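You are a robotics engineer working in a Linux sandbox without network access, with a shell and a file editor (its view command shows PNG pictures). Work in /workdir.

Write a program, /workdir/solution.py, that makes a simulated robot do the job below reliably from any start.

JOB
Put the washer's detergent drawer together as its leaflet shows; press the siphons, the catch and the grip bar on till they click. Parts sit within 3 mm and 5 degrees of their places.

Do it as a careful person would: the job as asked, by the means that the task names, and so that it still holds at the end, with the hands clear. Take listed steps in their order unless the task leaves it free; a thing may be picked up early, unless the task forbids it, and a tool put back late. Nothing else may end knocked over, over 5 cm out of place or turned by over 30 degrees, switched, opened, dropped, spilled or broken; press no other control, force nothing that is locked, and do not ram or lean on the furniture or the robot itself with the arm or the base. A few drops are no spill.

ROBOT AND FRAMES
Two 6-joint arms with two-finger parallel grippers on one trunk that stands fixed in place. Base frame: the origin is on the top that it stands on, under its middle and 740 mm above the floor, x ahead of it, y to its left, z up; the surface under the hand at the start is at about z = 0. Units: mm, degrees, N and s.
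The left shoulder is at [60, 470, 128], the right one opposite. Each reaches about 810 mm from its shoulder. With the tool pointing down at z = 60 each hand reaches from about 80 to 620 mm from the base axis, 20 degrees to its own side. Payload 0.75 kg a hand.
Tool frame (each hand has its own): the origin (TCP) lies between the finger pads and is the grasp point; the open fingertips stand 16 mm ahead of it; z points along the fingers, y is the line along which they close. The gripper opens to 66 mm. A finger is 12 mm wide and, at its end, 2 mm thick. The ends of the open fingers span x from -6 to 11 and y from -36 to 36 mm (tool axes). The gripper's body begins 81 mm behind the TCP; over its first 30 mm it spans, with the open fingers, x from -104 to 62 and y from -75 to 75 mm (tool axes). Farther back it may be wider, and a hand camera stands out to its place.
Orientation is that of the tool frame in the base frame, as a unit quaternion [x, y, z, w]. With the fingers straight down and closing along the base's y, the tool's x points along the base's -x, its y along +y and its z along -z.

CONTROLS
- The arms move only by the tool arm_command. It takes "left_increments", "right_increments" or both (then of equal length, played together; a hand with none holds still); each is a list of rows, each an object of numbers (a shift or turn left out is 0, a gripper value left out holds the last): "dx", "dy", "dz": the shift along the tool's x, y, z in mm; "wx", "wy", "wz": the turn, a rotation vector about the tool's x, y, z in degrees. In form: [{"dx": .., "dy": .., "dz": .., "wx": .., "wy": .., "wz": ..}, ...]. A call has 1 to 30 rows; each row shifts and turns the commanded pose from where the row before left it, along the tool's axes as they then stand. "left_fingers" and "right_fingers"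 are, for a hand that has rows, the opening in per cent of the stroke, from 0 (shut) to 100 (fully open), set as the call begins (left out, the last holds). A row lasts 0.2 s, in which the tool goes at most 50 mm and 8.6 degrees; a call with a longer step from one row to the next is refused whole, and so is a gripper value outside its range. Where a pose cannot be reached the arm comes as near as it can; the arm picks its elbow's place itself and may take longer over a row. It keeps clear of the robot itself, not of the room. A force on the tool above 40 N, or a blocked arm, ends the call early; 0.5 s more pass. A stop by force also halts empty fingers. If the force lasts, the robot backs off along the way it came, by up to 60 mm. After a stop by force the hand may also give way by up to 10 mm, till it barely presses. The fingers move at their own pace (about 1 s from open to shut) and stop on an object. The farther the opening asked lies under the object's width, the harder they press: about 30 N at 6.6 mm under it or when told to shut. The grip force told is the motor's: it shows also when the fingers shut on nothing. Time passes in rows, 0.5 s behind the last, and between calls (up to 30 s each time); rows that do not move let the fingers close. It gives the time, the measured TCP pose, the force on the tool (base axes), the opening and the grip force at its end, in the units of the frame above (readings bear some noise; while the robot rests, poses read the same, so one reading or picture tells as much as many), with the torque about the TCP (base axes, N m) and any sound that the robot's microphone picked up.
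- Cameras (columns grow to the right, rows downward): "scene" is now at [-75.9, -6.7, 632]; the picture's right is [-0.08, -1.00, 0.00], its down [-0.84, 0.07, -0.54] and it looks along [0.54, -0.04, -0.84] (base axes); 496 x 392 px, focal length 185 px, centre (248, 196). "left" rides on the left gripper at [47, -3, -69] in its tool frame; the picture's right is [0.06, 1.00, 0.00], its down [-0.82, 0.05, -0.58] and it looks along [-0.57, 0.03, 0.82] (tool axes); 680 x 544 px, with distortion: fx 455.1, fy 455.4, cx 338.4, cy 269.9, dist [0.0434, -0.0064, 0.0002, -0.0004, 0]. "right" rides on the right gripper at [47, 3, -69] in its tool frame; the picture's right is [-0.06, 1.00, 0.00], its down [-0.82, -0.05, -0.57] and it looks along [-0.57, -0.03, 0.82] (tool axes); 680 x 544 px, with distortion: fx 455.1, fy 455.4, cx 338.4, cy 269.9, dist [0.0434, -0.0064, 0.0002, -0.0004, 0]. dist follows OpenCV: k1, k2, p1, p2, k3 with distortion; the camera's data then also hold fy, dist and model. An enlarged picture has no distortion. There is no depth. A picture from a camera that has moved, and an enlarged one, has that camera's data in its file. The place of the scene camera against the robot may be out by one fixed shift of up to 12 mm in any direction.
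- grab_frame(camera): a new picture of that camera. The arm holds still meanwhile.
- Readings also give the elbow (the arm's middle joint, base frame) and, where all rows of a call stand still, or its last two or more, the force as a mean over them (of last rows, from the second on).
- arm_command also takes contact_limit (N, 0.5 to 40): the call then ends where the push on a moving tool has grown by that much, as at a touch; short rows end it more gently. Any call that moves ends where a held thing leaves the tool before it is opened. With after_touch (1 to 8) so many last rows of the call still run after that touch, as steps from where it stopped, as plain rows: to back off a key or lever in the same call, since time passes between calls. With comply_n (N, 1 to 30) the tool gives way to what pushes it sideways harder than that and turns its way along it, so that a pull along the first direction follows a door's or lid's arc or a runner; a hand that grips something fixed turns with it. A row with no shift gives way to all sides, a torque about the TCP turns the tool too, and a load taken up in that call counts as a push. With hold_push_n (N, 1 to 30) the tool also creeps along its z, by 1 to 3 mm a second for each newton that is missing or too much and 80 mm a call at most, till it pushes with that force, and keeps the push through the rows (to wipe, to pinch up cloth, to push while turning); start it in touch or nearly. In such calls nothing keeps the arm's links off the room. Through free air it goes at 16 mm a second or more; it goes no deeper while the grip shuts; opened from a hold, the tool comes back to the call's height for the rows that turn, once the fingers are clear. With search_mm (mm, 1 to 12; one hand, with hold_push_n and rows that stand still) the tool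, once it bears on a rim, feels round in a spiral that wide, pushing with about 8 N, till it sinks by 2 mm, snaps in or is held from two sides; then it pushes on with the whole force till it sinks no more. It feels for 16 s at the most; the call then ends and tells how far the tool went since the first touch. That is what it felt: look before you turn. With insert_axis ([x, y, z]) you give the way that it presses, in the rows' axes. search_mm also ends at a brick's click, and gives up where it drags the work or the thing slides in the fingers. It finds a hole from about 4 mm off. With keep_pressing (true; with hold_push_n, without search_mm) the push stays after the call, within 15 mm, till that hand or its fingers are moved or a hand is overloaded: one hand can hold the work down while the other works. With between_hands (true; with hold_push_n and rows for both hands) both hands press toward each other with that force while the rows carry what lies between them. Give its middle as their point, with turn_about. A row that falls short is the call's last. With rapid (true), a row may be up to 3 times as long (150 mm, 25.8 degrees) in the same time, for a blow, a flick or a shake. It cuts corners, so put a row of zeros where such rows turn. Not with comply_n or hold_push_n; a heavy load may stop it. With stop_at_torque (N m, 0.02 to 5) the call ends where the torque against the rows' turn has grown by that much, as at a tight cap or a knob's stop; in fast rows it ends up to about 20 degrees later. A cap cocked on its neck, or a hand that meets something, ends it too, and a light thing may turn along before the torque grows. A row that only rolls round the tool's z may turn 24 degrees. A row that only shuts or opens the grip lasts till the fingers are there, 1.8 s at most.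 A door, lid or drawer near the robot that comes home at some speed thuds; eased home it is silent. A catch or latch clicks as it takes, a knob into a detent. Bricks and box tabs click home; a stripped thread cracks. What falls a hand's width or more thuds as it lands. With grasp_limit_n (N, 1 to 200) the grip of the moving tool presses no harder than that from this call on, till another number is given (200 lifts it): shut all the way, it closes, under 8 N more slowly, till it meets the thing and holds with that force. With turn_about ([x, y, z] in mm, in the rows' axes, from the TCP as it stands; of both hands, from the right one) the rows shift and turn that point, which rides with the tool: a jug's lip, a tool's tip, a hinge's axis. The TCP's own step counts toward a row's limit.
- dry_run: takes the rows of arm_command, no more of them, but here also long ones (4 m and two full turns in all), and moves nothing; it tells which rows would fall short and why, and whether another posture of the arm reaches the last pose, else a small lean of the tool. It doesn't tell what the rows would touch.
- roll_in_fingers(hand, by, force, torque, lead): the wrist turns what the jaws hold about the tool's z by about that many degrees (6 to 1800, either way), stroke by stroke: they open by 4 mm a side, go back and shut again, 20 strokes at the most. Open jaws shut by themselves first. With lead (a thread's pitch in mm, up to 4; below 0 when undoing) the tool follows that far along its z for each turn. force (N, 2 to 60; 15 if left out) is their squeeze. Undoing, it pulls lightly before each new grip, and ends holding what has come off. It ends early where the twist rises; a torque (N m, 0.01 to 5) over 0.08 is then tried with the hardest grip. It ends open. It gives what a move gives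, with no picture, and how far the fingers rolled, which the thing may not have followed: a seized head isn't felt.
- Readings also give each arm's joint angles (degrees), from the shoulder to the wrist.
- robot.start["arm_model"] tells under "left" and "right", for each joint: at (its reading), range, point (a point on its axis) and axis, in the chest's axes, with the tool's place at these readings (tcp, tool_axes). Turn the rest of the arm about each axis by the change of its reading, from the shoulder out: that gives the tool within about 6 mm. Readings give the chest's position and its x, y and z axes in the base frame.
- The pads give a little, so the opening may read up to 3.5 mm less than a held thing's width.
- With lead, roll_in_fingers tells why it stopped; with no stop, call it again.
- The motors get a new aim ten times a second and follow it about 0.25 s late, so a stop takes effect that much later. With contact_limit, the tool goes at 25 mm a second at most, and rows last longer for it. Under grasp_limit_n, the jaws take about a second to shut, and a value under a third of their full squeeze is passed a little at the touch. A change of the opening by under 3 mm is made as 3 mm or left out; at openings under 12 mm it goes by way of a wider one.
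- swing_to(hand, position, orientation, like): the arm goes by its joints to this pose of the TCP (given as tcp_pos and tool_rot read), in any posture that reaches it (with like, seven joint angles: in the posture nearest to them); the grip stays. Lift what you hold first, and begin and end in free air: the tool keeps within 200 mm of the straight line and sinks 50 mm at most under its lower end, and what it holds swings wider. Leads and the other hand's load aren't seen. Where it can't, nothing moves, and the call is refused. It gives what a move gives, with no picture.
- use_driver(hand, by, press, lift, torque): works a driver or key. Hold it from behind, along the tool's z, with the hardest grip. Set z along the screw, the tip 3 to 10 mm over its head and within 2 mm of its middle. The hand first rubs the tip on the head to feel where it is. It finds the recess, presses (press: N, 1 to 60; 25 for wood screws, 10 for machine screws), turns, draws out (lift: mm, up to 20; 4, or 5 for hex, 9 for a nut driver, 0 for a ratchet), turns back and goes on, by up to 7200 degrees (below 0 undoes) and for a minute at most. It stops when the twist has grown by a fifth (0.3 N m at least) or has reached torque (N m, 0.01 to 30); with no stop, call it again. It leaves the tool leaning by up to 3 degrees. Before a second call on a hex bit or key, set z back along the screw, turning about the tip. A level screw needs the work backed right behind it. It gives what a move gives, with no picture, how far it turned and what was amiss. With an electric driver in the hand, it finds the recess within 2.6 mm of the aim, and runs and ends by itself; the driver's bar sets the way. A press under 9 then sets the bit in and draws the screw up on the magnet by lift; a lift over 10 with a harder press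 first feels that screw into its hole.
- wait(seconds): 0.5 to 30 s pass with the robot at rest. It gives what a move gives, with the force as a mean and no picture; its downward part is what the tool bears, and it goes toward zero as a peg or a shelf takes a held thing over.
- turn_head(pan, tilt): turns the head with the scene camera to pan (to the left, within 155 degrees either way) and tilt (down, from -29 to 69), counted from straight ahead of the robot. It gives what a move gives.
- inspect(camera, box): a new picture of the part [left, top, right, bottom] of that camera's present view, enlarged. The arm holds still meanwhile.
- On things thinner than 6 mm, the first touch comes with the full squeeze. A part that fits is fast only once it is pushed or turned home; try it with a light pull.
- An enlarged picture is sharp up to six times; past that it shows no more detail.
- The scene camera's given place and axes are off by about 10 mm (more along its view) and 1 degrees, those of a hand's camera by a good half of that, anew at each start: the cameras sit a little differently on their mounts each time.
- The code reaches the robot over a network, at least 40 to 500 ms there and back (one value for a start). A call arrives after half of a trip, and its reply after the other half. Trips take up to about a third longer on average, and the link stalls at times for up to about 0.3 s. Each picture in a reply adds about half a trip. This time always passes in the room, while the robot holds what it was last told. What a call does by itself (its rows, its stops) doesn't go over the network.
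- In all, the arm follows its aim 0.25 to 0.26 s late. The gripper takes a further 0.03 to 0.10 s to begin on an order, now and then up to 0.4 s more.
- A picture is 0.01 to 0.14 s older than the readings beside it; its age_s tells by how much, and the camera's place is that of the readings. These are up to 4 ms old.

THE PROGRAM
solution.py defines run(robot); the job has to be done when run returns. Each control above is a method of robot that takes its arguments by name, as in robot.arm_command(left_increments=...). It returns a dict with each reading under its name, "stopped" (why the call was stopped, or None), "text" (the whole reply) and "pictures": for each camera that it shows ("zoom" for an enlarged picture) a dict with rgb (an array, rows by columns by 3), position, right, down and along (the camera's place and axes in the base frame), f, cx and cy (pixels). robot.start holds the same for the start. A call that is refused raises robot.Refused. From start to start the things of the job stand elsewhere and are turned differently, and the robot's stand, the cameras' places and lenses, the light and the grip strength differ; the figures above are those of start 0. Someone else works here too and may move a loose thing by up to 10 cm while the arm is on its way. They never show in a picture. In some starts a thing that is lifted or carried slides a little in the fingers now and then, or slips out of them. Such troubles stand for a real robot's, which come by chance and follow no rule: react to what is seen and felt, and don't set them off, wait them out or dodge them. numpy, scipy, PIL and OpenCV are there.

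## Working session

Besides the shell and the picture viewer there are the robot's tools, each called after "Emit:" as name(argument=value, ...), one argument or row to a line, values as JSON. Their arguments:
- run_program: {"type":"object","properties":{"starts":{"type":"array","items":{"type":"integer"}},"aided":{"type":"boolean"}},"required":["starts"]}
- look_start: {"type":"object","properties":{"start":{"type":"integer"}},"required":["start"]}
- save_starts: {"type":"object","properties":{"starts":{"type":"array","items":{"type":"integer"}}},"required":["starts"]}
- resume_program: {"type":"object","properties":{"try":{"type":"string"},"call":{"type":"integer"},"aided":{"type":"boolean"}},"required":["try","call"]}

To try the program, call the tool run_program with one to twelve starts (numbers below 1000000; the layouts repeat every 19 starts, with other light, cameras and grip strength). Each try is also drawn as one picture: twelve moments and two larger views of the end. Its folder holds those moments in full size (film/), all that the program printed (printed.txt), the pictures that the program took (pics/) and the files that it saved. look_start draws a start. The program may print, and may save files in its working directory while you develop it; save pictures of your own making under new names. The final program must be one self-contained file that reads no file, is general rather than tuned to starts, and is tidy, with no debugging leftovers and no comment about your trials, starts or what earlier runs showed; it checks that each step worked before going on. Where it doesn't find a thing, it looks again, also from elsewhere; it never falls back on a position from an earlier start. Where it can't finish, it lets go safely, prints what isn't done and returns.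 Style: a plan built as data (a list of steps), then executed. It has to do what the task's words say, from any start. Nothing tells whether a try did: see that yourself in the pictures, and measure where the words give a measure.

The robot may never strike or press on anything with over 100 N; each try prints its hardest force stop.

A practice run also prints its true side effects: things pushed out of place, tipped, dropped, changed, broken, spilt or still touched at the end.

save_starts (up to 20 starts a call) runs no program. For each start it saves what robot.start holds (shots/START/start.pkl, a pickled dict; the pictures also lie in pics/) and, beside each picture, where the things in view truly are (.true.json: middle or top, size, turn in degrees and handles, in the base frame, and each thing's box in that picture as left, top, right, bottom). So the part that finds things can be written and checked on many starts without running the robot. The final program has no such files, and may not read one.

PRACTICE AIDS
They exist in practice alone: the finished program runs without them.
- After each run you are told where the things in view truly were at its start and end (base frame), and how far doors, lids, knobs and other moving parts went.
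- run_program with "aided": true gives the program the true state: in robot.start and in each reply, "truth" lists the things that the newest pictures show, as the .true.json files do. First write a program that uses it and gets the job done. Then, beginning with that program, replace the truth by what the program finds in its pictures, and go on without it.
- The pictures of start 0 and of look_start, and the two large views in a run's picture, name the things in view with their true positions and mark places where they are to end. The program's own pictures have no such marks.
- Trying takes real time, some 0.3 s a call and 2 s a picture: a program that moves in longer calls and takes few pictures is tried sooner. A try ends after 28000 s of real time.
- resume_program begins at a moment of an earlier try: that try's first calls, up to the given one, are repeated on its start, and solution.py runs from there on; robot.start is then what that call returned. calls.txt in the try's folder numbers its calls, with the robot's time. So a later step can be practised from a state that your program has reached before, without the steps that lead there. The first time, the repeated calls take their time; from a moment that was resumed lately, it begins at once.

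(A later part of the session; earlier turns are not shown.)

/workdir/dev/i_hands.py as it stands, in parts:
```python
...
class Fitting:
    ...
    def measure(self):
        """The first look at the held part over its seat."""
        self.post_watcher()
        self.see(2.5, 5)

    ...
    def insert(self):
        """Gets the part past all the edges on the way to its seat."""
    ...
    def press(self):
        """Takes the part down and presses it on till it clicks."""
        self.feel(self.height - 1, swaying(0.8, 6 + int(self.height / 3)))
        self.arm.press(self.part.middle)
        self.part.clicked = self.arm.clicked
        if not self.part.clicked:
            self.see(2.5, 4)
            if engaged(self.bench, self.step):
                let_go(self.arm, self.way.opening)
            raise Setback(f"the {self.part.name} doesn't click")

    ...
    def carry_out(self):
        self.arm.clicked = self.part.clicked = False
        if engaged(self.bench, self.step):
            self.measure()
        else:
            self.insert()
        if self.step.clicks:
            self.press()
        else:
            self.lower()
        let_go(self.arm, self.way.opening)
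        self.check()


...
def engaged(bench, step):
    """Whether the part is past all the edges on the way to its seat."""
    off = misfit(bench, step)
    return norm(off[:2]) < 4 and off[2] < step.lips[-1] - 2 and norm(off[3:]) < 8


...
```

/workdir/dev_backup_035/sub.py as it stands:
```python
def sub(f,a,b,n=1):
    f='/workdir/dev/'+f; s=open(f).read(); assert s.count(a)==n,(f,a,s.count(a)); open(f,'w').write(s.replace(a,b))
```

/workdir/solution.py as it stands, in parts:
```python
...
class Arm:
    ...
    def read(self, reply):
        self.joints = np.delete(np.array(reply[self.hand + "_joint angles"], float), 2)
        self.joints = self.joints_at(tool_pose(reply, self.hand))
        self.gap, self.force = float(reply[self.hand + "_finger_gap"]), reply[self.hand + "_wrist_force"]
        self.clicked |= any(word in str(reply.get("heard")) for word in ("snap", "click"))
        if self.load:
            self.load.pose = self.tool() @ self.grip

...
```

```bash
cd /workdir && cat dev/a_geom.py dev/c_vision.py
```

```text
"""Puts the washer's detergent drawer together, in the order of its leaflet.

Every part has a small model made of boxes and cylinders. The hand cameras fit these models to the
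edges in their pictures; one hand carries a part while the other watches it from the side, and the
part is steered into its place on the drawer body by what both cameras measure.
Units are mm, degrees and N. Poses are 4 x 4 matrices.
"""
import itertools
from contextlib import suppress
from dataclasses import dataclass, field
from functools import cache, cached_property

import cv2
import numpy as np
from scipy.spatial import ConvexHull
from scipy.spatial.distance import cdist
from scipy.spatial.transform import Rotation

# ---------------------------------------------------------------- poses

X, Y, UP = np.eye(3)


def rot(vector):
    return cv2.Rodrigues(np.radians(np.asarray(vector, float)))[0]


def rot_x(angle):
    return rot([angle, 0, 0])


def rot_y(angle):
    return rot([0, angle, 0])


def rot_z(angle):
    return rot([0, 0, angle])


def rotvec(pose):
    return np.degrees(Rotation.from_matrix(pose[:3, :3]).as_rotvec())


def frame(point=(0, 0, 0), axes=None):
    pose = np.eye(4)
    pose[:3, 3] = point
    if axes is not None:
        pose[:3, :3] = axes
    return pose


def inv(pose):
    return frame(-pose[:3, :3].T @ pose[:3, 3], pose[:3, :3].T)


def apply(pose, points):
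    return np.asarray(points, float) @ pose[:3, :3].T + pose[:3, 3]


def unit(vector):
    vector = np.asarray(vector, float)
    return vector / (np.linalg.norm(vector, axis=-1, keepdims=True) + 1e-12)


def norm(vector):
    return float(np.linalg.norm(vector))


def shifted(pose, shift):
    return frame(shift) @ pose


def nudged(pose, twist, pivot=None):
    """The pose shifted by twist[:3] and turned by twist[3:] about a pivot (its origin if none)."""
    pivot = pose[:3, 3] if pivot is None else pivot
    turn = rot(twist[3:])
    return frame(turn @ (pose[:3, 3] - pivot) + pivot + twist[:3], turn @ pose[:3, :3])


def twist_between(start, end, pivot=None):
    """The twist with which `nudged` takes start to end."""
    pivot = start[:3, 3] if pivot is None else pivot
    motion = end @ inv(start)
    return np.r_[apply(motion, pivot) - pivot, rotvec(motion)]


def carried(pivot, point):
    """The matrix that takes a small twist about a pivot to the same motion about another point."""
    return np.block([[np.eye(3), np.radians(np.cross(np.eye(3), point - pivot)).T], [np.zeros((3, 3)), np.eye(3)]])


def blend(start, end, share):
    return nudged(start, share * twist_between(start, end))


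def angle_between(first, second):
    return float(np.degrees(np.arccos(np.clip(unit(first) @ unit(second), -1, 1))))


# ---------------------------------------------------------------- shapes

# An edge with a wider bevel than this shows only where it lies on the outline.
SHARP = 1.2


def box(x, y, z, bevel=0.0):
    """A box between the given (low, high) pairs; a single number is a width about zero."""
    spans = [(-s / 2, s / 2) if np.isscalar(s) else (min(s), max(s)) for s in (x, y, z)]
    return [s[0] for s in spans] + [s[1] for s in spans] + [bevel]


def rod(radius, z, x=0.0, y=0.0, chamfer=0.0):
    """An upright cylinder, with a chamfer round its top."""
    return [x, y, radius, z[0], z[1], chamfer]


def ring(radius, z, x=0.0, y=0.0, spacing=0.8):
    """Points and tangents of a level circle."""
    angles = np.linspace(0, 2 * np.pi, 4 * int(2 + np.pi * radius / spacing / 2), endpoint=False)
    out = np.stack([np.cos(angles), np.sin(angles), 0 * angles], 1)
    return out * radius + [x, y, z], np.cross(UP, out)


def line(start, end):
    """Points and tangents of a straight edge."""
    shares = spread(0, 1, 1 / norm(end - start))
    return start + shares[:, None] * (end - start), np.tile(unit(end - start), (len(shares), 1))


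def outline(x, y, z):
    """The edges of a level rectangle."""
    corners = np.array([[x[0], y[0], z], [x[1], y[0], z], [x[1], y[1], z], [x[0], y[1], z]], float)
    return [line(start, end) for start, end in zip(corners, np.roll(corners, -1, 0))]


def spread(low, high, spacing):
    count = max(1, int(round((high - low) / spacing)))
    return low + (np.arange(count) + 0.5) * (high - low) / count


class Shape:
    """A union of boxes and upright cylinders, with the edges that a camera can see on it."""

    def __init__(self, boxes=(), rods=(), marks=(), spacing=1.0):
        self.boxes = np.array(boxes, float).reshape(-1, 7)
        self.rods = np.array(rods, float).reshape(-1, 6)
        self.marks = marks
        self.spacing = spacing
        corners = [np.array(list(itertools.product(*zip(b[:3], b[3:6])))) for b in self.boxes]
        corners += [np.concatenate([ring(r, z, x, y, r / 2)[0] for z in (low, high)])
                    for x, y, r, low, high, _ in self.rods]
        self.splits = np.cumsum([len(hull) for hull in corners])[:-1]
        self.corners = np.concatenate(corners)
        self.low, self.high = self.corners.min(0), self.corners.max(0)
        self.middle = (self.low + self.high) / 2
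        self.radius = norm(self.high - self.middle)
        self.bounds = self if len(corners) == 1 else Shape([[*self.low, *self.high, 0]])
        self.creases = None

    def distance(self, points):
        """Signed distance of points from the surface."""
        best = np.full(len(points), np.inf)
        if len(self.boxes):
            over = np.maximum(self.boxes[:, :3] - points[:, None], points[:, None] - self.boxes[:, 3:6])
            outside = np.sqrt((np.maximum(over, 0) ** 2).sum(2))
            best = (outside + np.minimum(over.max(2), 0)).min(1)
        for x, y, radius, low, high, _ in self.rods:
            side = np.hypot(points[:, 0] - x, points[:, 1] - y) - radius
            end = np.maximum(low - points[:, 2], points[:, 2] - high)
            gap = np.hypot(np.maximum(side, 0), np.maximum(end, 0)) + np.minimum(np.maximum(side, end), 0)
            best = np.minimum(best, gap)
        return best

    def hides(self, points, eye, margin=-0.05):
        """Which points are hidden from the eye by this shape, grown by a margin."""
        rays = (points - eye).astype(np.float32)
        rays[np.abs(rays) < 1e-6] = 1e-6
        hidden = np.zeros(len(points), bool)
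        if len(self.boxes):
            enter, leave = np.float32(0), np.float32(1)
            for axis in range(3):
                step = 1 / rays[:, axis]
                low = np.outer((self.boxes[:, axis] - margin - eye[axis]).astype(np.float32), step)
                high = np.outer((self.boxes[:, axis + 3] + margin - eye[axis]).astype(np.float32), step)
                enter = np.maximum(enter, np.minimum(low, high))
                leave = np.minimum(leave, np.maximum(low, high))
            hidden |= (enter < leave).any(0)
        rays = rays.astype(float)
        for x, y, radius, low, high, chamfer in self.rods:
            offset = eye[:2] - [x, y]
            square, along = (rays[:, :2] ** 2).sum(1), rays[:, :2] @ offset
            root = np.sqrt(np.maximum(along ** 2 - square * (offset @ offset - (radius + margin) ** 2), 0))
            ends = np.outer([low - margin - eye[2], high - chamfer + margin - eye[2]], 1 / rays[:, 2])
            enter = np.maximum(np.maximum((-along - root) / square, ends.min(0)), 0)
            hidden |= enter < np.minimum(np.minimum((-along + root) / square, ends.max(0)), 1)
        return hidden

    def raw_creases(self):
        """Rows of point, tangent, the two face normals and the bevel, along all edges of the solids."""
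        rows = []

        def add(points, tangents, first, second, bevel):
            parts = [np.broadcast_to(part, points.shape) for part in (points, tangents, first, second)]
            rows.append(np.concatenate(parts + [np.full((len(points), 1), bevel)], 1))

        axes = np.eye(3)
        for b in self.boxes:
            for axis, one, two in itertools.product(range(3), (0, 1), (0, 1)):
                i, j = (axis + 1) % 3, (axis + 2) % 3
                steps = spread(b[axis] + b[6], b[axis + 3] - b[6], self.spacing)
                points = np.outer(steps, axes[axis]) + axes[i] * b[i + 3 * one] + axes[j] * b[j + 3 * two]
                add(points, axes[axis], axes[i] * (2 * one - 1), axes[j] * (2 * two - 1), b[6])
        for x, y, radius, low, high, chamfer in self.rods:
            for size, height, side in ((radius, low, -1), (radius - chamfer, high, 1)):
                points, tangents = ring(size, height, x, y)
                out = np.cross(tangents, UP)
                add(points, tangents, unit(out + UP) if chamfer and side > 0 else out, side * UP, 0)
        return np.concatenate(rows)

    def free_creases(self, rows):
        """Which of these lie on an outer edge of the whole shape."""
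        points, first, second = rows[:, :3], rows[:, 6:9], rows[:, 9:12]
        probes = (first + second, first - second, second - first)
        free = np.all([self.distance(points + 0.1 * probe) > 0 for probe in probes], 0)
        return free | (np.abs((first * second).sum(1)) > 0.5)

    def edges(self, eye):
        """Points, tangents and outward normals (zero off the outline) of the edges that face the eye."""
        if self.creases is None:
            rows = self.raw_creases()
            self.creases = rows[self.free_creases(rows)]
        points, tangents, first, second = np.split(self.creases[:, :12], 4, 1)
        sight = unit(eye - points)
        facing = np.stack([(first * sight).sum(1), (second * sight).sum(1)])
        rim = facing.min(0) < 0.03
        out = unit(np.cross(tangents, sight))
        out *= np.sign((out * (first + second)).sum(1))[:, None]
        rounding = np.where(rim[:, None], out, unit(first + second)) - first - second
        keep = (facing.max(0) > 0) & (rim | (self.creases[:, 12] < SHARP))
        found = [(points[keep], (rounding * self.creases[:, 12:])[keep], tangents[keep], (out * rim[:, None])[keep])]
        for x, y, radius, low, high, chamfer in self.rods:
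            offset = eye[:2] - [x, y]
            if norm(offset) > 1.5 * radius:
                heights = np.outer(spread(low, high - chamfer, 0.8), UP)
                for side in (-1, 1):
                    angle = np.arctan2(offset[1], offset[0]) + side * np.arccos(radius / norm(offset))
                    out = np.array([np.cos(angle), np.sin(angle), 0]) + 0 * heights
                    found.append((heights + [x, y, 0] + radius * out, 0 * out, UP + 0 * out, out))
        found += [(points, 0 * points, tangents, 0 * points) for points, tangents in self.marks]
        return [np.concatenate(part) for part in zip(*found)]

    @cache
    def skin(self, spacing):
        """Points spread over the surface."""
        points = []
        for b in self.boxes:
            steps = [np.linspace(b[i], b[i + 3], 2 + int((b[i + 3] - b[i]) / spacing)) for i in range(3)]
            grid = np.stack(np.meshgrid(*steps), -1).reshape(-1, 3)
            points.append(grid[((grid == b[:3]) | (grid == b[3:6])).any(1)])
        for x, y, radius, low, high, _ in self.rods:
            heights = np.linspace(low, high, 2 + int((high - low) / spacing))
            points += [ring(radius, z, x, y, spacing)[0] for z in heights]
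        return np.concatenate(points)


class Screen:
    """A convex piece of the robot, in a camera's frame, that hides what lies behind it."""

    def __init__(self, corners, margin):
        planes = np.unique(ConvexHull(corners).equations.round(5), axis=0)
        self.normals, self.limits = planes[:, :3], margin - planes[:, 3]

    def hides(self, points):
        rates = points @ self.normals.T
        shares = self.limits / np.where(np.abs(rates) < 1e-9, 1e-9, rates)
        enter = np.where(rates < 0, shares, 0).max(1, initial=0)
        return enter < np.where(rates >= 0, shares, 1).min(1, initial=1)


# ---------------------------------------------------------------- pictures and model fitting

# Hue (degrees), its half range and the least saturation of each colour, after white balance.
HUES = {"blue": (212, 25, 0.30), "green": (107, 32, 0.31), "orange": (19, 12, 0.50),
        "brown": (15, 11, 0.17), "yellow": (51, 9, 0.56)}
# The brightness from which on a pale colour counts, and how bluish it may look.
GREYS = {"white": (70, 90, 0.02), "grey": (25, 45, 0.1)}
DIRECTIONS = 8
WORK_AREA = ((-330, 300), (-580, 580))


def ramp(value, low, high):
    return np.clip((value - low) / (high - low), 0, 1)


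def in_front(corners, near=20.0):
    """Points that span the piece of a convex body, in a camera's frame, that lies before the camera."""
    ahead, behind = corners[corners[:, 2] >= near], corners[corners[:, 2] < near][:, None]
    if not len(behind):
        return ahead
    cuts = ahead + (behind - ahead) * (ahead[:, 2:] - near) / (ahead - behind)[..., 2:]
    return np.r_[ahead, cuts.reshape(-1, 3)]


@dataclass(eq=False)
class Thing:
    """Something on the table; its pose is in the world frame, and None while it is not found."""
    name: str
    shape: Shape
    colour: str = None
    pose: np.ndarray = None

    @property
    def middle(self):
        return apply(self.pose, self.shape.middle)


class View:
    """One undistorted picture, with the pose of its camera in the world frame."""

    def __init__(self, picture, pose, screens, balance):
        self.rgb = np.ascontiguousarray(picture["rgb"])
        self.f = float(picture["f"])
        self.centre = np.array([picture["cx"], picture["cy"]]) - 0.5
        self.size = np.array(self.rgb.shape[1::-1])
        self.pose = self.told = pose
        self.screens = screens
        self.balance = np.float32(balance)
        self.score = 1.0
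        self.cache = {}

    @cached_property
    def smooth(self):
        return cv2.GaussianBlur(self.rgb.astype(np.float32), (0, 0), 1.0) * self.balance

    @property
    def middle(self):
        return self.pose[:3, 3]

    def forget(self):
        """Frees the memory of all that was worked out from the picture."""
        self.cache = {}
        for name in ("smooth", "contrast", "off_table"):
            self.__dict__.pop(name, None)

    def project(self, points):
        local = apply(inv(self.pose), points)
        depth = np.maximum(local[..., 2], 1.0)
        return self.centre + self.f * local[..., :2] / depth[..., None], depth

    def inside(self, pixels, border=4):
        return ((pixels > border) & (pixels < self.size - 1 - border)).all(-1)

    def ground(self, pixel, height):
        """Where the ray through a pixel meets a level plane."""
        ray = self.pose[:3, :3] @ np.r_[(np.asarray(pixel) - self.centre) / self.f, 1]
        return self.middle + ray * (height - self.middle[2]) / min(ray[2], -1e-3)

    def tint(self, colour):
        """How much each pixel looks like that colour, from 0 to 1."""
        if colour not in self.cache:
            hue, saturation, value = cv2.split(cv2.cvtColor(self.smooth, cv2.COLOR_RGB2HSV))
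< truncated lines 362-369 >
...2 * ramp(value, 170, 120) + 0.2 * ramp(value, 100, 35)) * ramp(hue, 100, 70)
                glow = woody + bluish * ramp(np.abs(hue - 208), 40, 20)
                like = ramp(saturation - glow, 0.18, 0.11) * ramp(value, dark, light)
            self.cache[colour] = like.astype(np.float32)
        return self.cache[colour]

    @cached_property
    def contrast(self):
        """How sharply the brightness changes at each pixel, from 0 to 1."""
        level = np.log(self.smooth.mean(2) + 20)
        across, down = (cv2.Sobel(level, cv2.CV_32F, *order, scale=1 / 8) for order in ((1, 0), (0, 1)))
        return ramp(np.hypot(across, down), 0.025, 0.07)

    @cached_property
    def off_table(self):
        """The pixels that show something beyond the work area."""
        mask = np.ones(self.size[::-1], np.uint8)
        grid = np.stack(np.meshgrid(*(np.linspace(*span, 40) for span in WORK_AREA), [0, 60]), -1).reshape(-1, 3)
        pixels, depth = self.project(grid)
        hull = cv2.convexHull(pixels[depth > 40].astype(np.int32))
        return cv2.fillConvexPoly(mask, hull, 0)

    def ridges(self, shrink):
        """Edge strength for each direction, in a picture shrunk by a whole factor."""
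        if shrink not in self.cache:
            small = cv2.resize(self.smooth, None, fx=1 / shrink, fy=1 / shrink, interpolation=cv2.INTER_AREA)
            across, down = (cv2.Sobel(small, cv2.CV_32F, *order, scale=1 / 8) for order in ((1, 0), (0, 1)))
            xx, yy, xy = (across * across).mean(2), (down * down).mean(2), (across * down).mean(2)
            power = xx + yy
            strength = power / (power + 16) * np.sqrt(power / cv2.dilate(power + 1e-3, np.ones((3, 3))))
            twice = np.arctan2(2 * xy, xx - yy)
            maps = []
            for angle in np.arange(DIRECTIONS) * 2 * np.pi / DIRECTIONS:
                layer = (strength * np.maximum(np.cos(twice - angle), 0) ** 2).astype(np.float32)
                maps.append(cv2.GaussianBlur(layer, (0, 0), 0.7) - 0.5 * cv2.blur(layer, (11, 11)))
            self.cache[shrink] = np.array(maps)
        return self.cache[shrink]

    def hidden(self, points, things):
        """Which world points lie behind the robot or one of these things."""
        hidden = np.zeros(len(points), bool)
        local = apply(inv(self.pose), points)
        for screen in self.screens:
            hidden |= screen.hides(local)
        for thing in things:
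            back = inv(thing.pose)
            eye, open_ = apply(back, self.middle), np.flatnonzero(~hidden)
            own = apply(back, points[open_])
            near = thing.shape.bounds.hides(own, eye, 1.0)
            hidden[open_[near]] = thing.shape.hides(own[near], eye, 0.6)
        return hidden

    def samples(self, thing, others, step=6.0, most=900):
        """Rows of point, tangent and outward normal, in the thing's frame, along its visible edges."""
        eye = apply(inv(thing.pose), self.middle)
        points, rounding, tangents, outward = thing.shape.edges(eye)
        pixels, depth = self.project(apply(thing.pose, points))
        keep = np.flatnonzero(self.inside(pixels) & (depth > 20))
        if len(keep):
            stride = max(step * np.median(depth[keep]) / self.f / thing.shape.spacing, len(keep) / most, 1)
            keep = keep[np.arange(0, len(keep) - 0.5, stride).astype(int)]
            keep = keep[~thing.shape.hides(points[keep], eye)]
            keep = keep[~self.hidden(apply(thing.pose, points[keep]), [o for o in others if o is not thing])]
        return np.stack([points + rounding, tangents, outward], 1)[keep]

    def normals(self, pose, samples):
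        """Pixels of edge samples, the normals there (outward on an outline) and how well they show."""
        points = apply(pose, samples[:, 0])
        pixels, depth = self.project(points)
        along, out = (self.project(points + 0.1 * samples[:, i] @ pose[:3, :3].T)[0] - pixels for i in (1, 2))
        normals = unit(along)[:, ::-1] * [1, -1]
        normals[(normals * out).sum(1) < 0] *= -1
        return pixels, normals, ramp(np.linalg.norm(along, axis=1) * depth / (0.1 * self.f), 0.2, 0.4)

    def match(self, thing, samples, reach):
        """For each sample: its normal, how far off the likeliest edge lies along it, and its strength."""
        pixels, normals, shown = self.normals(thing.pose, samples)
        steps = np.arange(-int(reach) - 3, int(reach) + 4)
        line = (pixels[:, None] + steps[:, None] * normals[:, None]).astype(np.float32)
        sideways = (2.5 * normals[:, None, ::-1] * [1, -1]).astype(np.float32)
        profile = sum(cv2.remap(self.smooth, line + side * sideways, None, cv2.INTER_LINEAR,
                                borderMode=cv2.BORDER_REPLICATE) for side in (-1, 0, 1)) / 3
        slope = np.sqrt(((profile[:, 3:-1] - profile[:, 1:-3]) ** 2).mean(2)) / 2
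        before, middle, after = slope[:, :-2], slope[:, 1:-1], slope[:, 2:]
        strength = middle ** 2 / (middle ** 2 + 2.5 ** 2) * ((middle >= before) & (middle > after))
        rim = np.abs(samples[:, 2]).sum(1) > 0
        if thing.colour:
            tint = cv2.remap(self.tint(thing.colour), line, None, cv2.INTER_LINEAR)
            inner, outer = np.maximum(tint[:, :-6], tint[:, 1:-5]), tint[:, 6:]
            own = np.where(rim[:, None], inner, np.minimum(inner, outer))
            strength = strength * (0.1 + 0.9 * own)
        offsets = steps[3:-3]
        best = (strength * np.exp(-0.5 * (offsets / (0.6 * reach)) ** 2)).argmax(1)
        index = np.arange(len(best)), best
        curve = np.minimum(before[index] - 2 * middle[index] + after[index], -1e-6)
        offset = offsets[best] + np.clip(0.5 * (before[index] - after[index]) / curve, -0.5, 0.5)
        return normals, offset, strength[index] * shown, np.where(rim, 1.0, 0.5) * shown

    def gradient(self, points, normals):
        """How many pixels along its normal each point moves for a millimetre along the world's axes."""
        local = apply(inv(self.pose), points)
        rows = np.c_[normals, -(normals * local[:, :2]).sum(1) / local[:, 2]] * self.f / local[:, 2:]
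        return rows @ self.pose[:3, :3].T, float(np.median(self.f / local[:, 2]))

    def silhouette(self, shape, pose, scale=1.0, corner=(0, 0), size=None):
        """The mask of a shape in the picture, or in a scaled cut from it."""
        size = self.size if size is None else size
        mask = np.zeros((int(size[1]), int(size[0])), np.uint8)
        for hull in map(in_front, np.split(apply(inv(self.pose) @ pose, shape.corners), shape.splits)):
            if len(hull):
                pixels = (self.centre + self.f * hull[:, :2] / hull[:, 2:] - corner + 0.5) * scale - 0.5
                cv2.fillConvexPoly(mask, cv2.convexHull((pixels * 8).round().astype(np.int32)), 1, shift=3)
        return mask

    def robot_mask(self):
        if "robot" not in self.cache:
            grid = np.stack(np.meshgrid(*(np.arange(2, side, 4) for side in self.size)), -1)
            rays = np.c_[(grid.reshape(-1, 2) - self.centre) / self.f, np.ones(grid.size // 2)]
            mask = np.any([screen.hides(rays * 900) for screen in self.screens], 0).reshape(grid.shape[:2])
            mask = cv2.dilate(mask.astype(np.uint8), np.ones((3, 3)))
            self.cache["robot"] = cv2.resize(mask, tuple(self.size.tolist()), interpolation=cv2.INTER_NEAREST)
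        return self.cache["robot"]


def doubt(shift, turn):
    """The covariance of a pose that is known to so many mm and degrees."""
    return np.diag(np.r_[np.broadcast_to(shift, 3), np.broadcast_to(turn, 3)].astype(float) ** 2)


@dataclass
class Fit:
    """The share of each (view, thing)'s edges that the picture bears out, and what doubt is left."""
    support: dict
    counts: dict
    covariance: dict

    def score(self, *members):
        pairs = [pair for pair in self.support if all(member in pair for member in members)]
        return sum(self.support[p] * self.counts[p] for p in pairs) / (sum(self.counts[p] for p in pairs) + 8)


def expectations(priors, slots, riders):
    """The normal equations that draw each item toward its expected pose."""
    matrix, vector = np.zeros((6 * len(slots),) * 2), np.zeros(6 * len(slots))
    for item, (expected, covariance) in priors.items():
        rows = np.eye(len(vector))[slots[item]]
        if item in riders:
            expected = riders[item].pose @ expected
            rows[:, slots[riders[item]]] = -carried(riders[item].middle, item.middle)
        weighted = rows.T @ np.linalg.inv(covariance)
        matrix += weighted @ rows
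        vector += weighted @ twist_between(item.pose, expected, item.middle)
    return matrix, vector


def fit(pairs, priors, others, reaches=(8, 6, 4, 3, 2.5), riders=()):
    """Moves the views and things in `priors` (each with its expected pose and covariance) till the
    edges of the (view, thing) pairs lie on those in the pictures. `others` may hide them.
    `riders` maps a thing to the view or thing in whose frame its expected pose is given."""
    slots = {item: slice(6 * i, 6 * i + 6) for i, item in enumerate(priors)}
    samples, result = {}, Fit({}, {}, {})
    for round_, reach in enumerate(reaches):
        blocks = []
        for view, thing in pairs:
            if round_ % 3 == 0:
                samples[view, thing] = view.samples(thing, others, 6 if round_ else 8)
            found = samples[view, thing]
            if len(found) < 4:
                continue
            normals, offset, strength, worth = view.match(thing, found, reach)
            points = apply(thing.pose, found[:, 0])
            gradient, scale = view.gradient(points, normals)
            rows = np.zeros((len(found), 6 * len(priors)))
            for item, sign in ((thing, 1), (view, -1)):
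                if item in slots:
                    rows[:, slots[item]] = sign * np.c_[gradient, np.radians(np.cross(points - item.middle, gradient))]
            noise = float(np.hypot(0.5, 0.12 * scale))
            blocks.append((rows, offset, strength * worth * min(1, 60 / len(found) + 0.1) / noise ** 2, noise))
            hits = np.minimum(1.3 * strength, 1) * np.exp(-0.5 * (offset / (1.6 * noise + 0.4)) ** 2)
            result.support[view, thing] = float(hits @ worth / (worth.sum() + 1e-6))
            result.counts[view, thing] = len(found)
        step, expected = np.zeros(6 * len(priors)), expectations(priors, slots, riders)
        for tighten in (2.5, 3.5, 4.5):
            matrix, vector = expected
            for rows, offset, weight, noise in blocks:
                width = max(reach / tighten, 1.3 * noise)
                weight = weight * min(1, (2 * noise / width) ** 2) / (1 + ((offset - rows @ step) / width) ** 2) ** 1.5
                matrix = matrix + rows.T @ (rows * weight[:, None])
                vector = vector + rows.T @ (weight * offset)
            step = np.linalg.solve(matrix, vector)
        for item, slot in slots.items():
            item.pose = nudged(item.pose, step[slot], item.middle)
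    covariance = np.linalg.inv(matrix)
    result.covariance = {item: covariance[slot, slot] for item, slot in slots.items()}
    return result


def sweep(view, things, others, motions, reach, keep=3):
    """Tries rigid motions of the things, each with all shifts across the picture up to `reach` pixels.
    Returns the best few as (motion, shift in pixels)."""
    shrink = 2 if reach < 50 else 3 if reach < 110 else 4
    half = int(reach / shrink) + 1
    maps = np.pad(view.ridges(shrink), ((0, 0), (half, half), (half, half)))
    windows = np.lib.stride_tricks.sliding_window_view(maps, (2 * half + 1,) * 2, (1, 2))
    found = [view.samples(thing, others, 8, 500) for thing in things]
    world = np.concatenate([np.stack([apply(t.pose, s[:, 0]), s[:, 1] @ t.pose[:3, :3].T, 0 * s[:, 2]], 1)
                            for t, s in zip(things, found)])
    world = world[::1 + len(world) // 350]
    if len(world) < 8:
        return []
    offsets = np.arange(-half, half + 1)
    nearness = 1 - 0.12 * (offsets[:, None] ** 2 + offsets ** 2) / half ** 2
    peaks = []
    for motion in motions:
        pixels, normals, shown = view.normals(motion, world)
        use = view.inside(pixels) & (shown > 0.5)
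        cells = ((pixels[use] + 0.5) / shrink).astype(int)
        bins = (np.arctan2(normals[use, 1], normals[use, 0]) / np.pi * DIRECTIONS).round().astype(int) % DIRECTIONS
        share = 1 / np.sqrt(np.bincount(bins, minlength=DIRECTIONS)[bins] + 5.0)
        score = np.tensordot((share / (share.sum() + 1)).astype(np.float32),
                             windows[bins, cells[:, 1], cells[:, 0]], 1) * nearness
        for _ in range(2):
            row, column = np.unravel_index(score.argmax(), score.shape)
            peaks.append((score[row, column], motion, shrink * np.array([column - half, row - half], float)))
            score[max(row - 2, 0):row + 3, max(column - 2, 0):column + 3] = -1
    peaks.sort(key=lambda peak: -peak[0])
    chosen, seen = [], []
    for _, motion, shift in peaks:
        pixels = view.project(apply(motion, world[::8, 0]))[0] + shift
        if all(np.abs(pixels - other).mean() > 1.2 * shrink for other in seen):
            seen.append(pixels)
            chosen.append((motion, shift))
        if len(chosen) == keep:
            break
    return chosen


def pan(view, point, shift):
    """The turn about the camera that moves a point's image by so many pixels."""
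    pixel = view.project(point)[0]
    start, end = (unit(view.pose[:3, :3] @ np.r_[(p - view.centre) / view.f, 1]) for p in (pixel, pixel + shift))
    return nudged(np.eye(4), np.r_[0, 0, 0, np.degrees(np.cross(start, end))], view.middle)


def place_camera(view, landmarks, others, covariance, offsets=((0, 0, 0),)):
    """Finds a camera's pose from the landmarks in its picture, given the doubt about it. Returns the fit."""
    expected = view.pose
    shift, turn = (float(np.sqrt(np.linalg.eigvalsh(part)[-1])) for part in (covariance[:3, :3], covariance[3:, 3:]))
    aim = view.ground(view.size / 2, 30)
    axis = unit(aim - view.middle)
    steps = int(turn / 0.6)
    motions = [nudged(frame(offset), np.r_[0, 0, 0, axis * roll], aim)
               for roll in np.linspace(-2 * turn, 2 * turn, 2 * steps + 1) * (steps > 0) for offset in offsets]
    reach = min(170, 2 * view.f * (np.radians(turn) + shift / norm(aim - view.middle)) + 6)
    starts = [inv(pan(view, aim, pixels) @ motion) @ expected
              for motion, pixels in sweep(view, landmarks, others, motions, reach, 2 + int(turn) + len(offsets) // 3)]
    results = []
    for view.pose in starts or [expected]:
        result = fit([(view, thing) for thing in landmarks], {view: (expected, covariance)}, others,
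                     (14, 10, 8, 6, 4, 3, 2.5) if turn > 1.5 else (8, 6, 4, 3))
        results.append((result, view.pose))
    result, view.pose = max(results, key=lambda entry: entry[0].score(view))
    return result
```

```bash
cd /workdir && cat dev/mk.sh dev/devtail.txt dev/full.txt dev/sm.py dev/sub.py; ls; ls tries 2>/dev/null | tail -20; df -h /workdir | tail -1
```

```text
#!/bin/bash
# usage: mk.sh experiment_file
cd /workdir; { echo "import os; os.environ['OPENBLAS_NUM_THREADS']='1'"; cat dev/[a-z]_*.py | sed 's/^def run(robot)/def real_run(robot)/'; cat dev/devtail.txt; cat $1; } > solution.py; python3 -c "import ast;ast.parse(open('/workdir/solution.py').read())"


# ======== DEV ========
import pickle, time, sys, os, io, traceback
np.set_printoptions(precision=2, suppress=True, linewidth=200)
cv2.setNumThreads(1)
DEV = {'calls': 0, 'log': [], 'n': 0, 'f': None, 't': 0.0}
def say(*a):
    if DEV['f'] is None: DEV['f'] = open('dev.txt', 'w')
    print('[%d %.0fs]' % (DEV['calls'], DEV['t']), *a, file=DEV['f'], flush=True)
def fmt(v):
    if isinstance(v, (float, np.floating)): return '%.2f' % v
    if isinstance(v, np.ndarray): return '[' + ' '.join('%.1f' % x if abs(x) > 5 else '%.2f' % x for x in v.ravel()) + ']'
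    if isinstance(v, (list, tuple)): return '(' + ' '.join(fmt(x) for x in v) + ')'
    return str(v)
def note(tag, view=None, things=(), **k):
    if view is not None:
        DEV['n'] += 1; tag = 'v%03d_%s' % (DEV['n'], tag)
        im = view.rgb.copy()
        for t in things:
            s = view.samples(t, DEV['bench'].things, 4, 2500)
            for u in view.project(apply(t.pose, s[:, 0]))[0]:
                cv2.circle(im, tuple((u * 16).round().astype(int)), 9, (255, 0, 0) if t.colour not in ('orange', 'brown') else (0, 255, 255), -1, cv2.LINE_AA, 4)
        cv2.imwrite(tag + '.jpg', im[::-1, ::-1, ::-1], [cv2.IMWRITE_JPEG_QUALITY, 88])
    say(tag, ' '.join('%s=%s' % (a, fmt(b)) for a, b in k.items()))
class Spy:
    def __init__(s, robot): s.r = robot; s.start = robot.start; s.Refused = robot.Refused
    def __getattr__(s, name):
        f = getattr(s.r, name)
        def g(**k):
            r = f(**k); DEV['calls'] += 1; DEV['t'] = r.get('time_s', DEV['t'])
            b = DEV.get('bench')
            DEV['log'].append((DEV['calls'], name, k, {a: v for a, v in r.items() if a != 'pictures'}, b and [(a.aim, a.lag) for a in b.arms]))
            if r.get('stopped'): say('STOPPED', r['stopped'])
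            if 'out of reach' in r.get('text', ''): say('STOPPED', [l for l in r['text'].split('\n') if 'out of reach' in l][0][55:])
            for l in r.get('text', '').split('\n'):
                if any(w in l.lower() for w in ('sound', 'click', 'thud', 'heard')): say('SOUND', l)
            return r
        return g
class Pick(pickle.Pickler):
    def persistent_id(s, o):
        if isinstance(o, Spy): return 'robot'
        if isinstance(o, type) and globals().get(o.__name__) is o and o.__name__ in OWN: return 'class ' + o.__name__
    def reducer_override(s, o):
        if isinstance(o, View): o.forget()
        if type(o).__name__ in OWN and not isinstance(o, type): return blank, (type(o).__name__,), o.__dict__
        return NotImplemented
OWN = [n for n, v in list(globals().items()) if isinstance(v, type) and v.__module__ == __name__ and n not in ('Spy', 'Pick')]
def blank(name): return object.__new__(globals()[name])
Pick.persistent_id = lambda s, o: 'robot' if isinstance(o, Spy) else 'blank' if o is blank else None
class Unpick(pickle.Unpickler):
    def persistent_load(s, p): return blank if p == 'blank' else DEV['robot']
def checkpoint(bench, tag):
    say('CHECKPOINT', tag, 'call', DEV['calls'], 'cpu %.0f' % time.process_time())
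    with open('ck_%s.pkl' % tag, 'wb') as f: Pick(f).dump((bench, DEV['calls'], DEV['n']))
    pickle.dump(DEV['log'], open('log.pkl', 'wb'))
def restore(path):
    bench, DEV['calls'], DEV['n'] = Unpick(open(path, 'rb')).load()
    fresh = make_parts()
    for n, p in bench.parts.items():
        for a in ('grasps', 'ups', 'turns', 'shape', 'stands'): setattr(p, a, getattr(fresh[n], a))
    DEV['bench'] = bench
    for p in bench.parts.values(): p.__dict__.setdefault('tried', [])
    if 'fixtures' not in bench.__dict__:
        bench.fixtures = [Thing("camera pole", Shape(rods=[rod(45, (0, 700))]), "any")] + [Thing("arm mount", Shape(rods=[rod(120, (0, 16), x, y), rod(62, (16, 180), x, y)]), "any") for x, y, _ in map(shoulder, SIDES)]
        for f in bench.fixtures: f.pose = bench.pole.pose
    for a in bench.arms:
        a.__dict__.setdefault('hold', a.grip); a.__dict__.setdefault('clicked', False); a.__dict__.setdefault('held_gap', a.gap)
    for a in ('origin', 'errand'): bench.__dict__.setdefault(a, None)
    if bench.body.score == 0: bench.body.score = 1.0
    return bench
def steps_from(b, i, upto=10):
    for step in PLAN[i:upto]:
        say('STEP', step.part)
        ok = persist(b, do_step, step)
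        if not ok: print('FAILED', step.part); say('FAILED', step.part); break
        checkpoint(b, step.part.replace(' ', '_'))
    persist(b, withdraw)
_insert = Fitting.insert
def _spy_insert(s): checkpoint(s.bench, 'held_%s_%d' % (s.part.name.replace(' ', '_'), DEV['calls'])); _insert(s)
Fitting.insert = _spy_insert
_init = Bench.__init__
def _spy_init(s, robot): _init(s, robot); DEV['bench'] = s
Bench.__init__ = _spy_init
def run(robot):
    DEV['robot'] = robot = Spy(robot)
    try: dev_run(robot)
    except Exception: say(traceback.format_exc()); print(traceback.format_exc()[-700:])
    pickle.dump(DEV['log'], open('log.pkl', 'wb'))
def dev_run(robot):
    b = Bench(robot)
    if persist(b, Bench.survey):
        checkpoint(b, 'survey'); steps_from(b, 0)
# compact summary of runs: python3 dev/sm.py 034
import sys,glob,re
for d in sorted(glob.glob('/workdir/runs/%s*'%sys.argv[1])):
    try: L=open(d+'/dev.txt').read().split('\n')
    except Exception: continue
    print('==',d.split('/')[-1],L[-2][:14])
    cur=None;out=[]
    def flush():
        if cur: print('  %-16s'%cur,' '.join(out))
    cur='survey'
    for l in L:
        m=re.match(r'\[(\d+) (\d+)s\] (.*)',l)
        if not m:
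            if l.strip(): out.append('\n     !'+l[:150])
            continue
        t=m.group(3)
        g=lambda k:re.search(k+r'=(\S+)',t).group(1)
        if t.startswith('STEP'): flush();cur=t[5:];out=['@'+m.group(1)]
        elif '_locate' in t: out.append('L'+g('score')[1:])
        elif '_scan' in t: out.append('s')
        elif '_fix' in t:
            if float(g('score'))<0.56: out.append('f'+g('score')[1:])
        elif t.startswith('plan'): out.append('P(%s%s,%s)'%(g('hand')[0],'' if g('final')=='True' else '*','/'.join('%.0f'%float(x) for x in re.search(r'leans=\((.*?)\)',t).group(1).split())))
        elif '_pregrasp' in t: out.append('p'+g('score')[1:])
        elif t.startswith('gripped'): out.append('G%.1f'%(float(g('gap'))-float(g('width'))))
        elif t.startswith('  at'):
            v=[float(x) for x in re.search(r'miss=\[(.*?)\]',t).group(1).split()]
            h=(-v[2],-v[5]); out.append('%.0f'%h[0] if abs(h[0]-h[1])<2.5 else '%.0f~%.0f'%h)
            if float(g('force'))>15: out[-1]+='(%.0fN)'%float(g('force'))
        elif t.startswith('widetrack'): out.append('w')
        elif t.startswith('retry'): out.append('RETRY')
        elif t.startswith('SOUND'): out.append('<'+t[13:].strip()+'>')
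        elif t.startswith('push'): out.append('+'+g('n'))
        elif '_check score' in t:
            v=[float(x) for x in re.search(r'off=\[(.*?)\]',t).group(1).split()]
            out.append('C%s[%.1f %.1f]'%(g('score')[1:],max(map(abs,v[:3])),max(map(abs,v[3:]))))
        elif t.startswith(('SETBACK','FAILED','STOPPED')) or '_body' in t or 'Traceback' in t: out.append('\n     !@%s %s\n      '%(m.group(1),t[:130]))
    flush()
def sub(f,a,b,n=1):
    f='/workdir/dev/'+f; s=open(f).read(); assert s.count(a)==n,(f,a,s.count(a)); open(f,'w').write(s.replace(a,b))
dev
dev_backup_031
dev_backup_034
dev_backup_035
pics
runs
shots
solution.py
start0
tt.py
/dev/vda        252G  8.3G   73G  11% /
```

```bash
cd /workdir && python3 - <<'E'
exec(open('dev/sub.py').read())
sub('i_hands.py','''        self.part.clicked = self.arm.clicked
''','''        self.part.clicked |= self.arm.clicked
''')
sub('i_hands.py','''        self.arm.clicked = self.part.clicked = False
        if engaged(self.bench, self.step):
            self.measure()
        else:
            self.insert()
''','''        self.arm.clicked = False
        if engaged(self.bench, self.step):
            self.measure()
        else:
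            self.part.clicked = False
            self.insert()
''')
E
dev/mk.sh dev/full.txt; wc -l solution.py
```

```text
2393 solution.py
```

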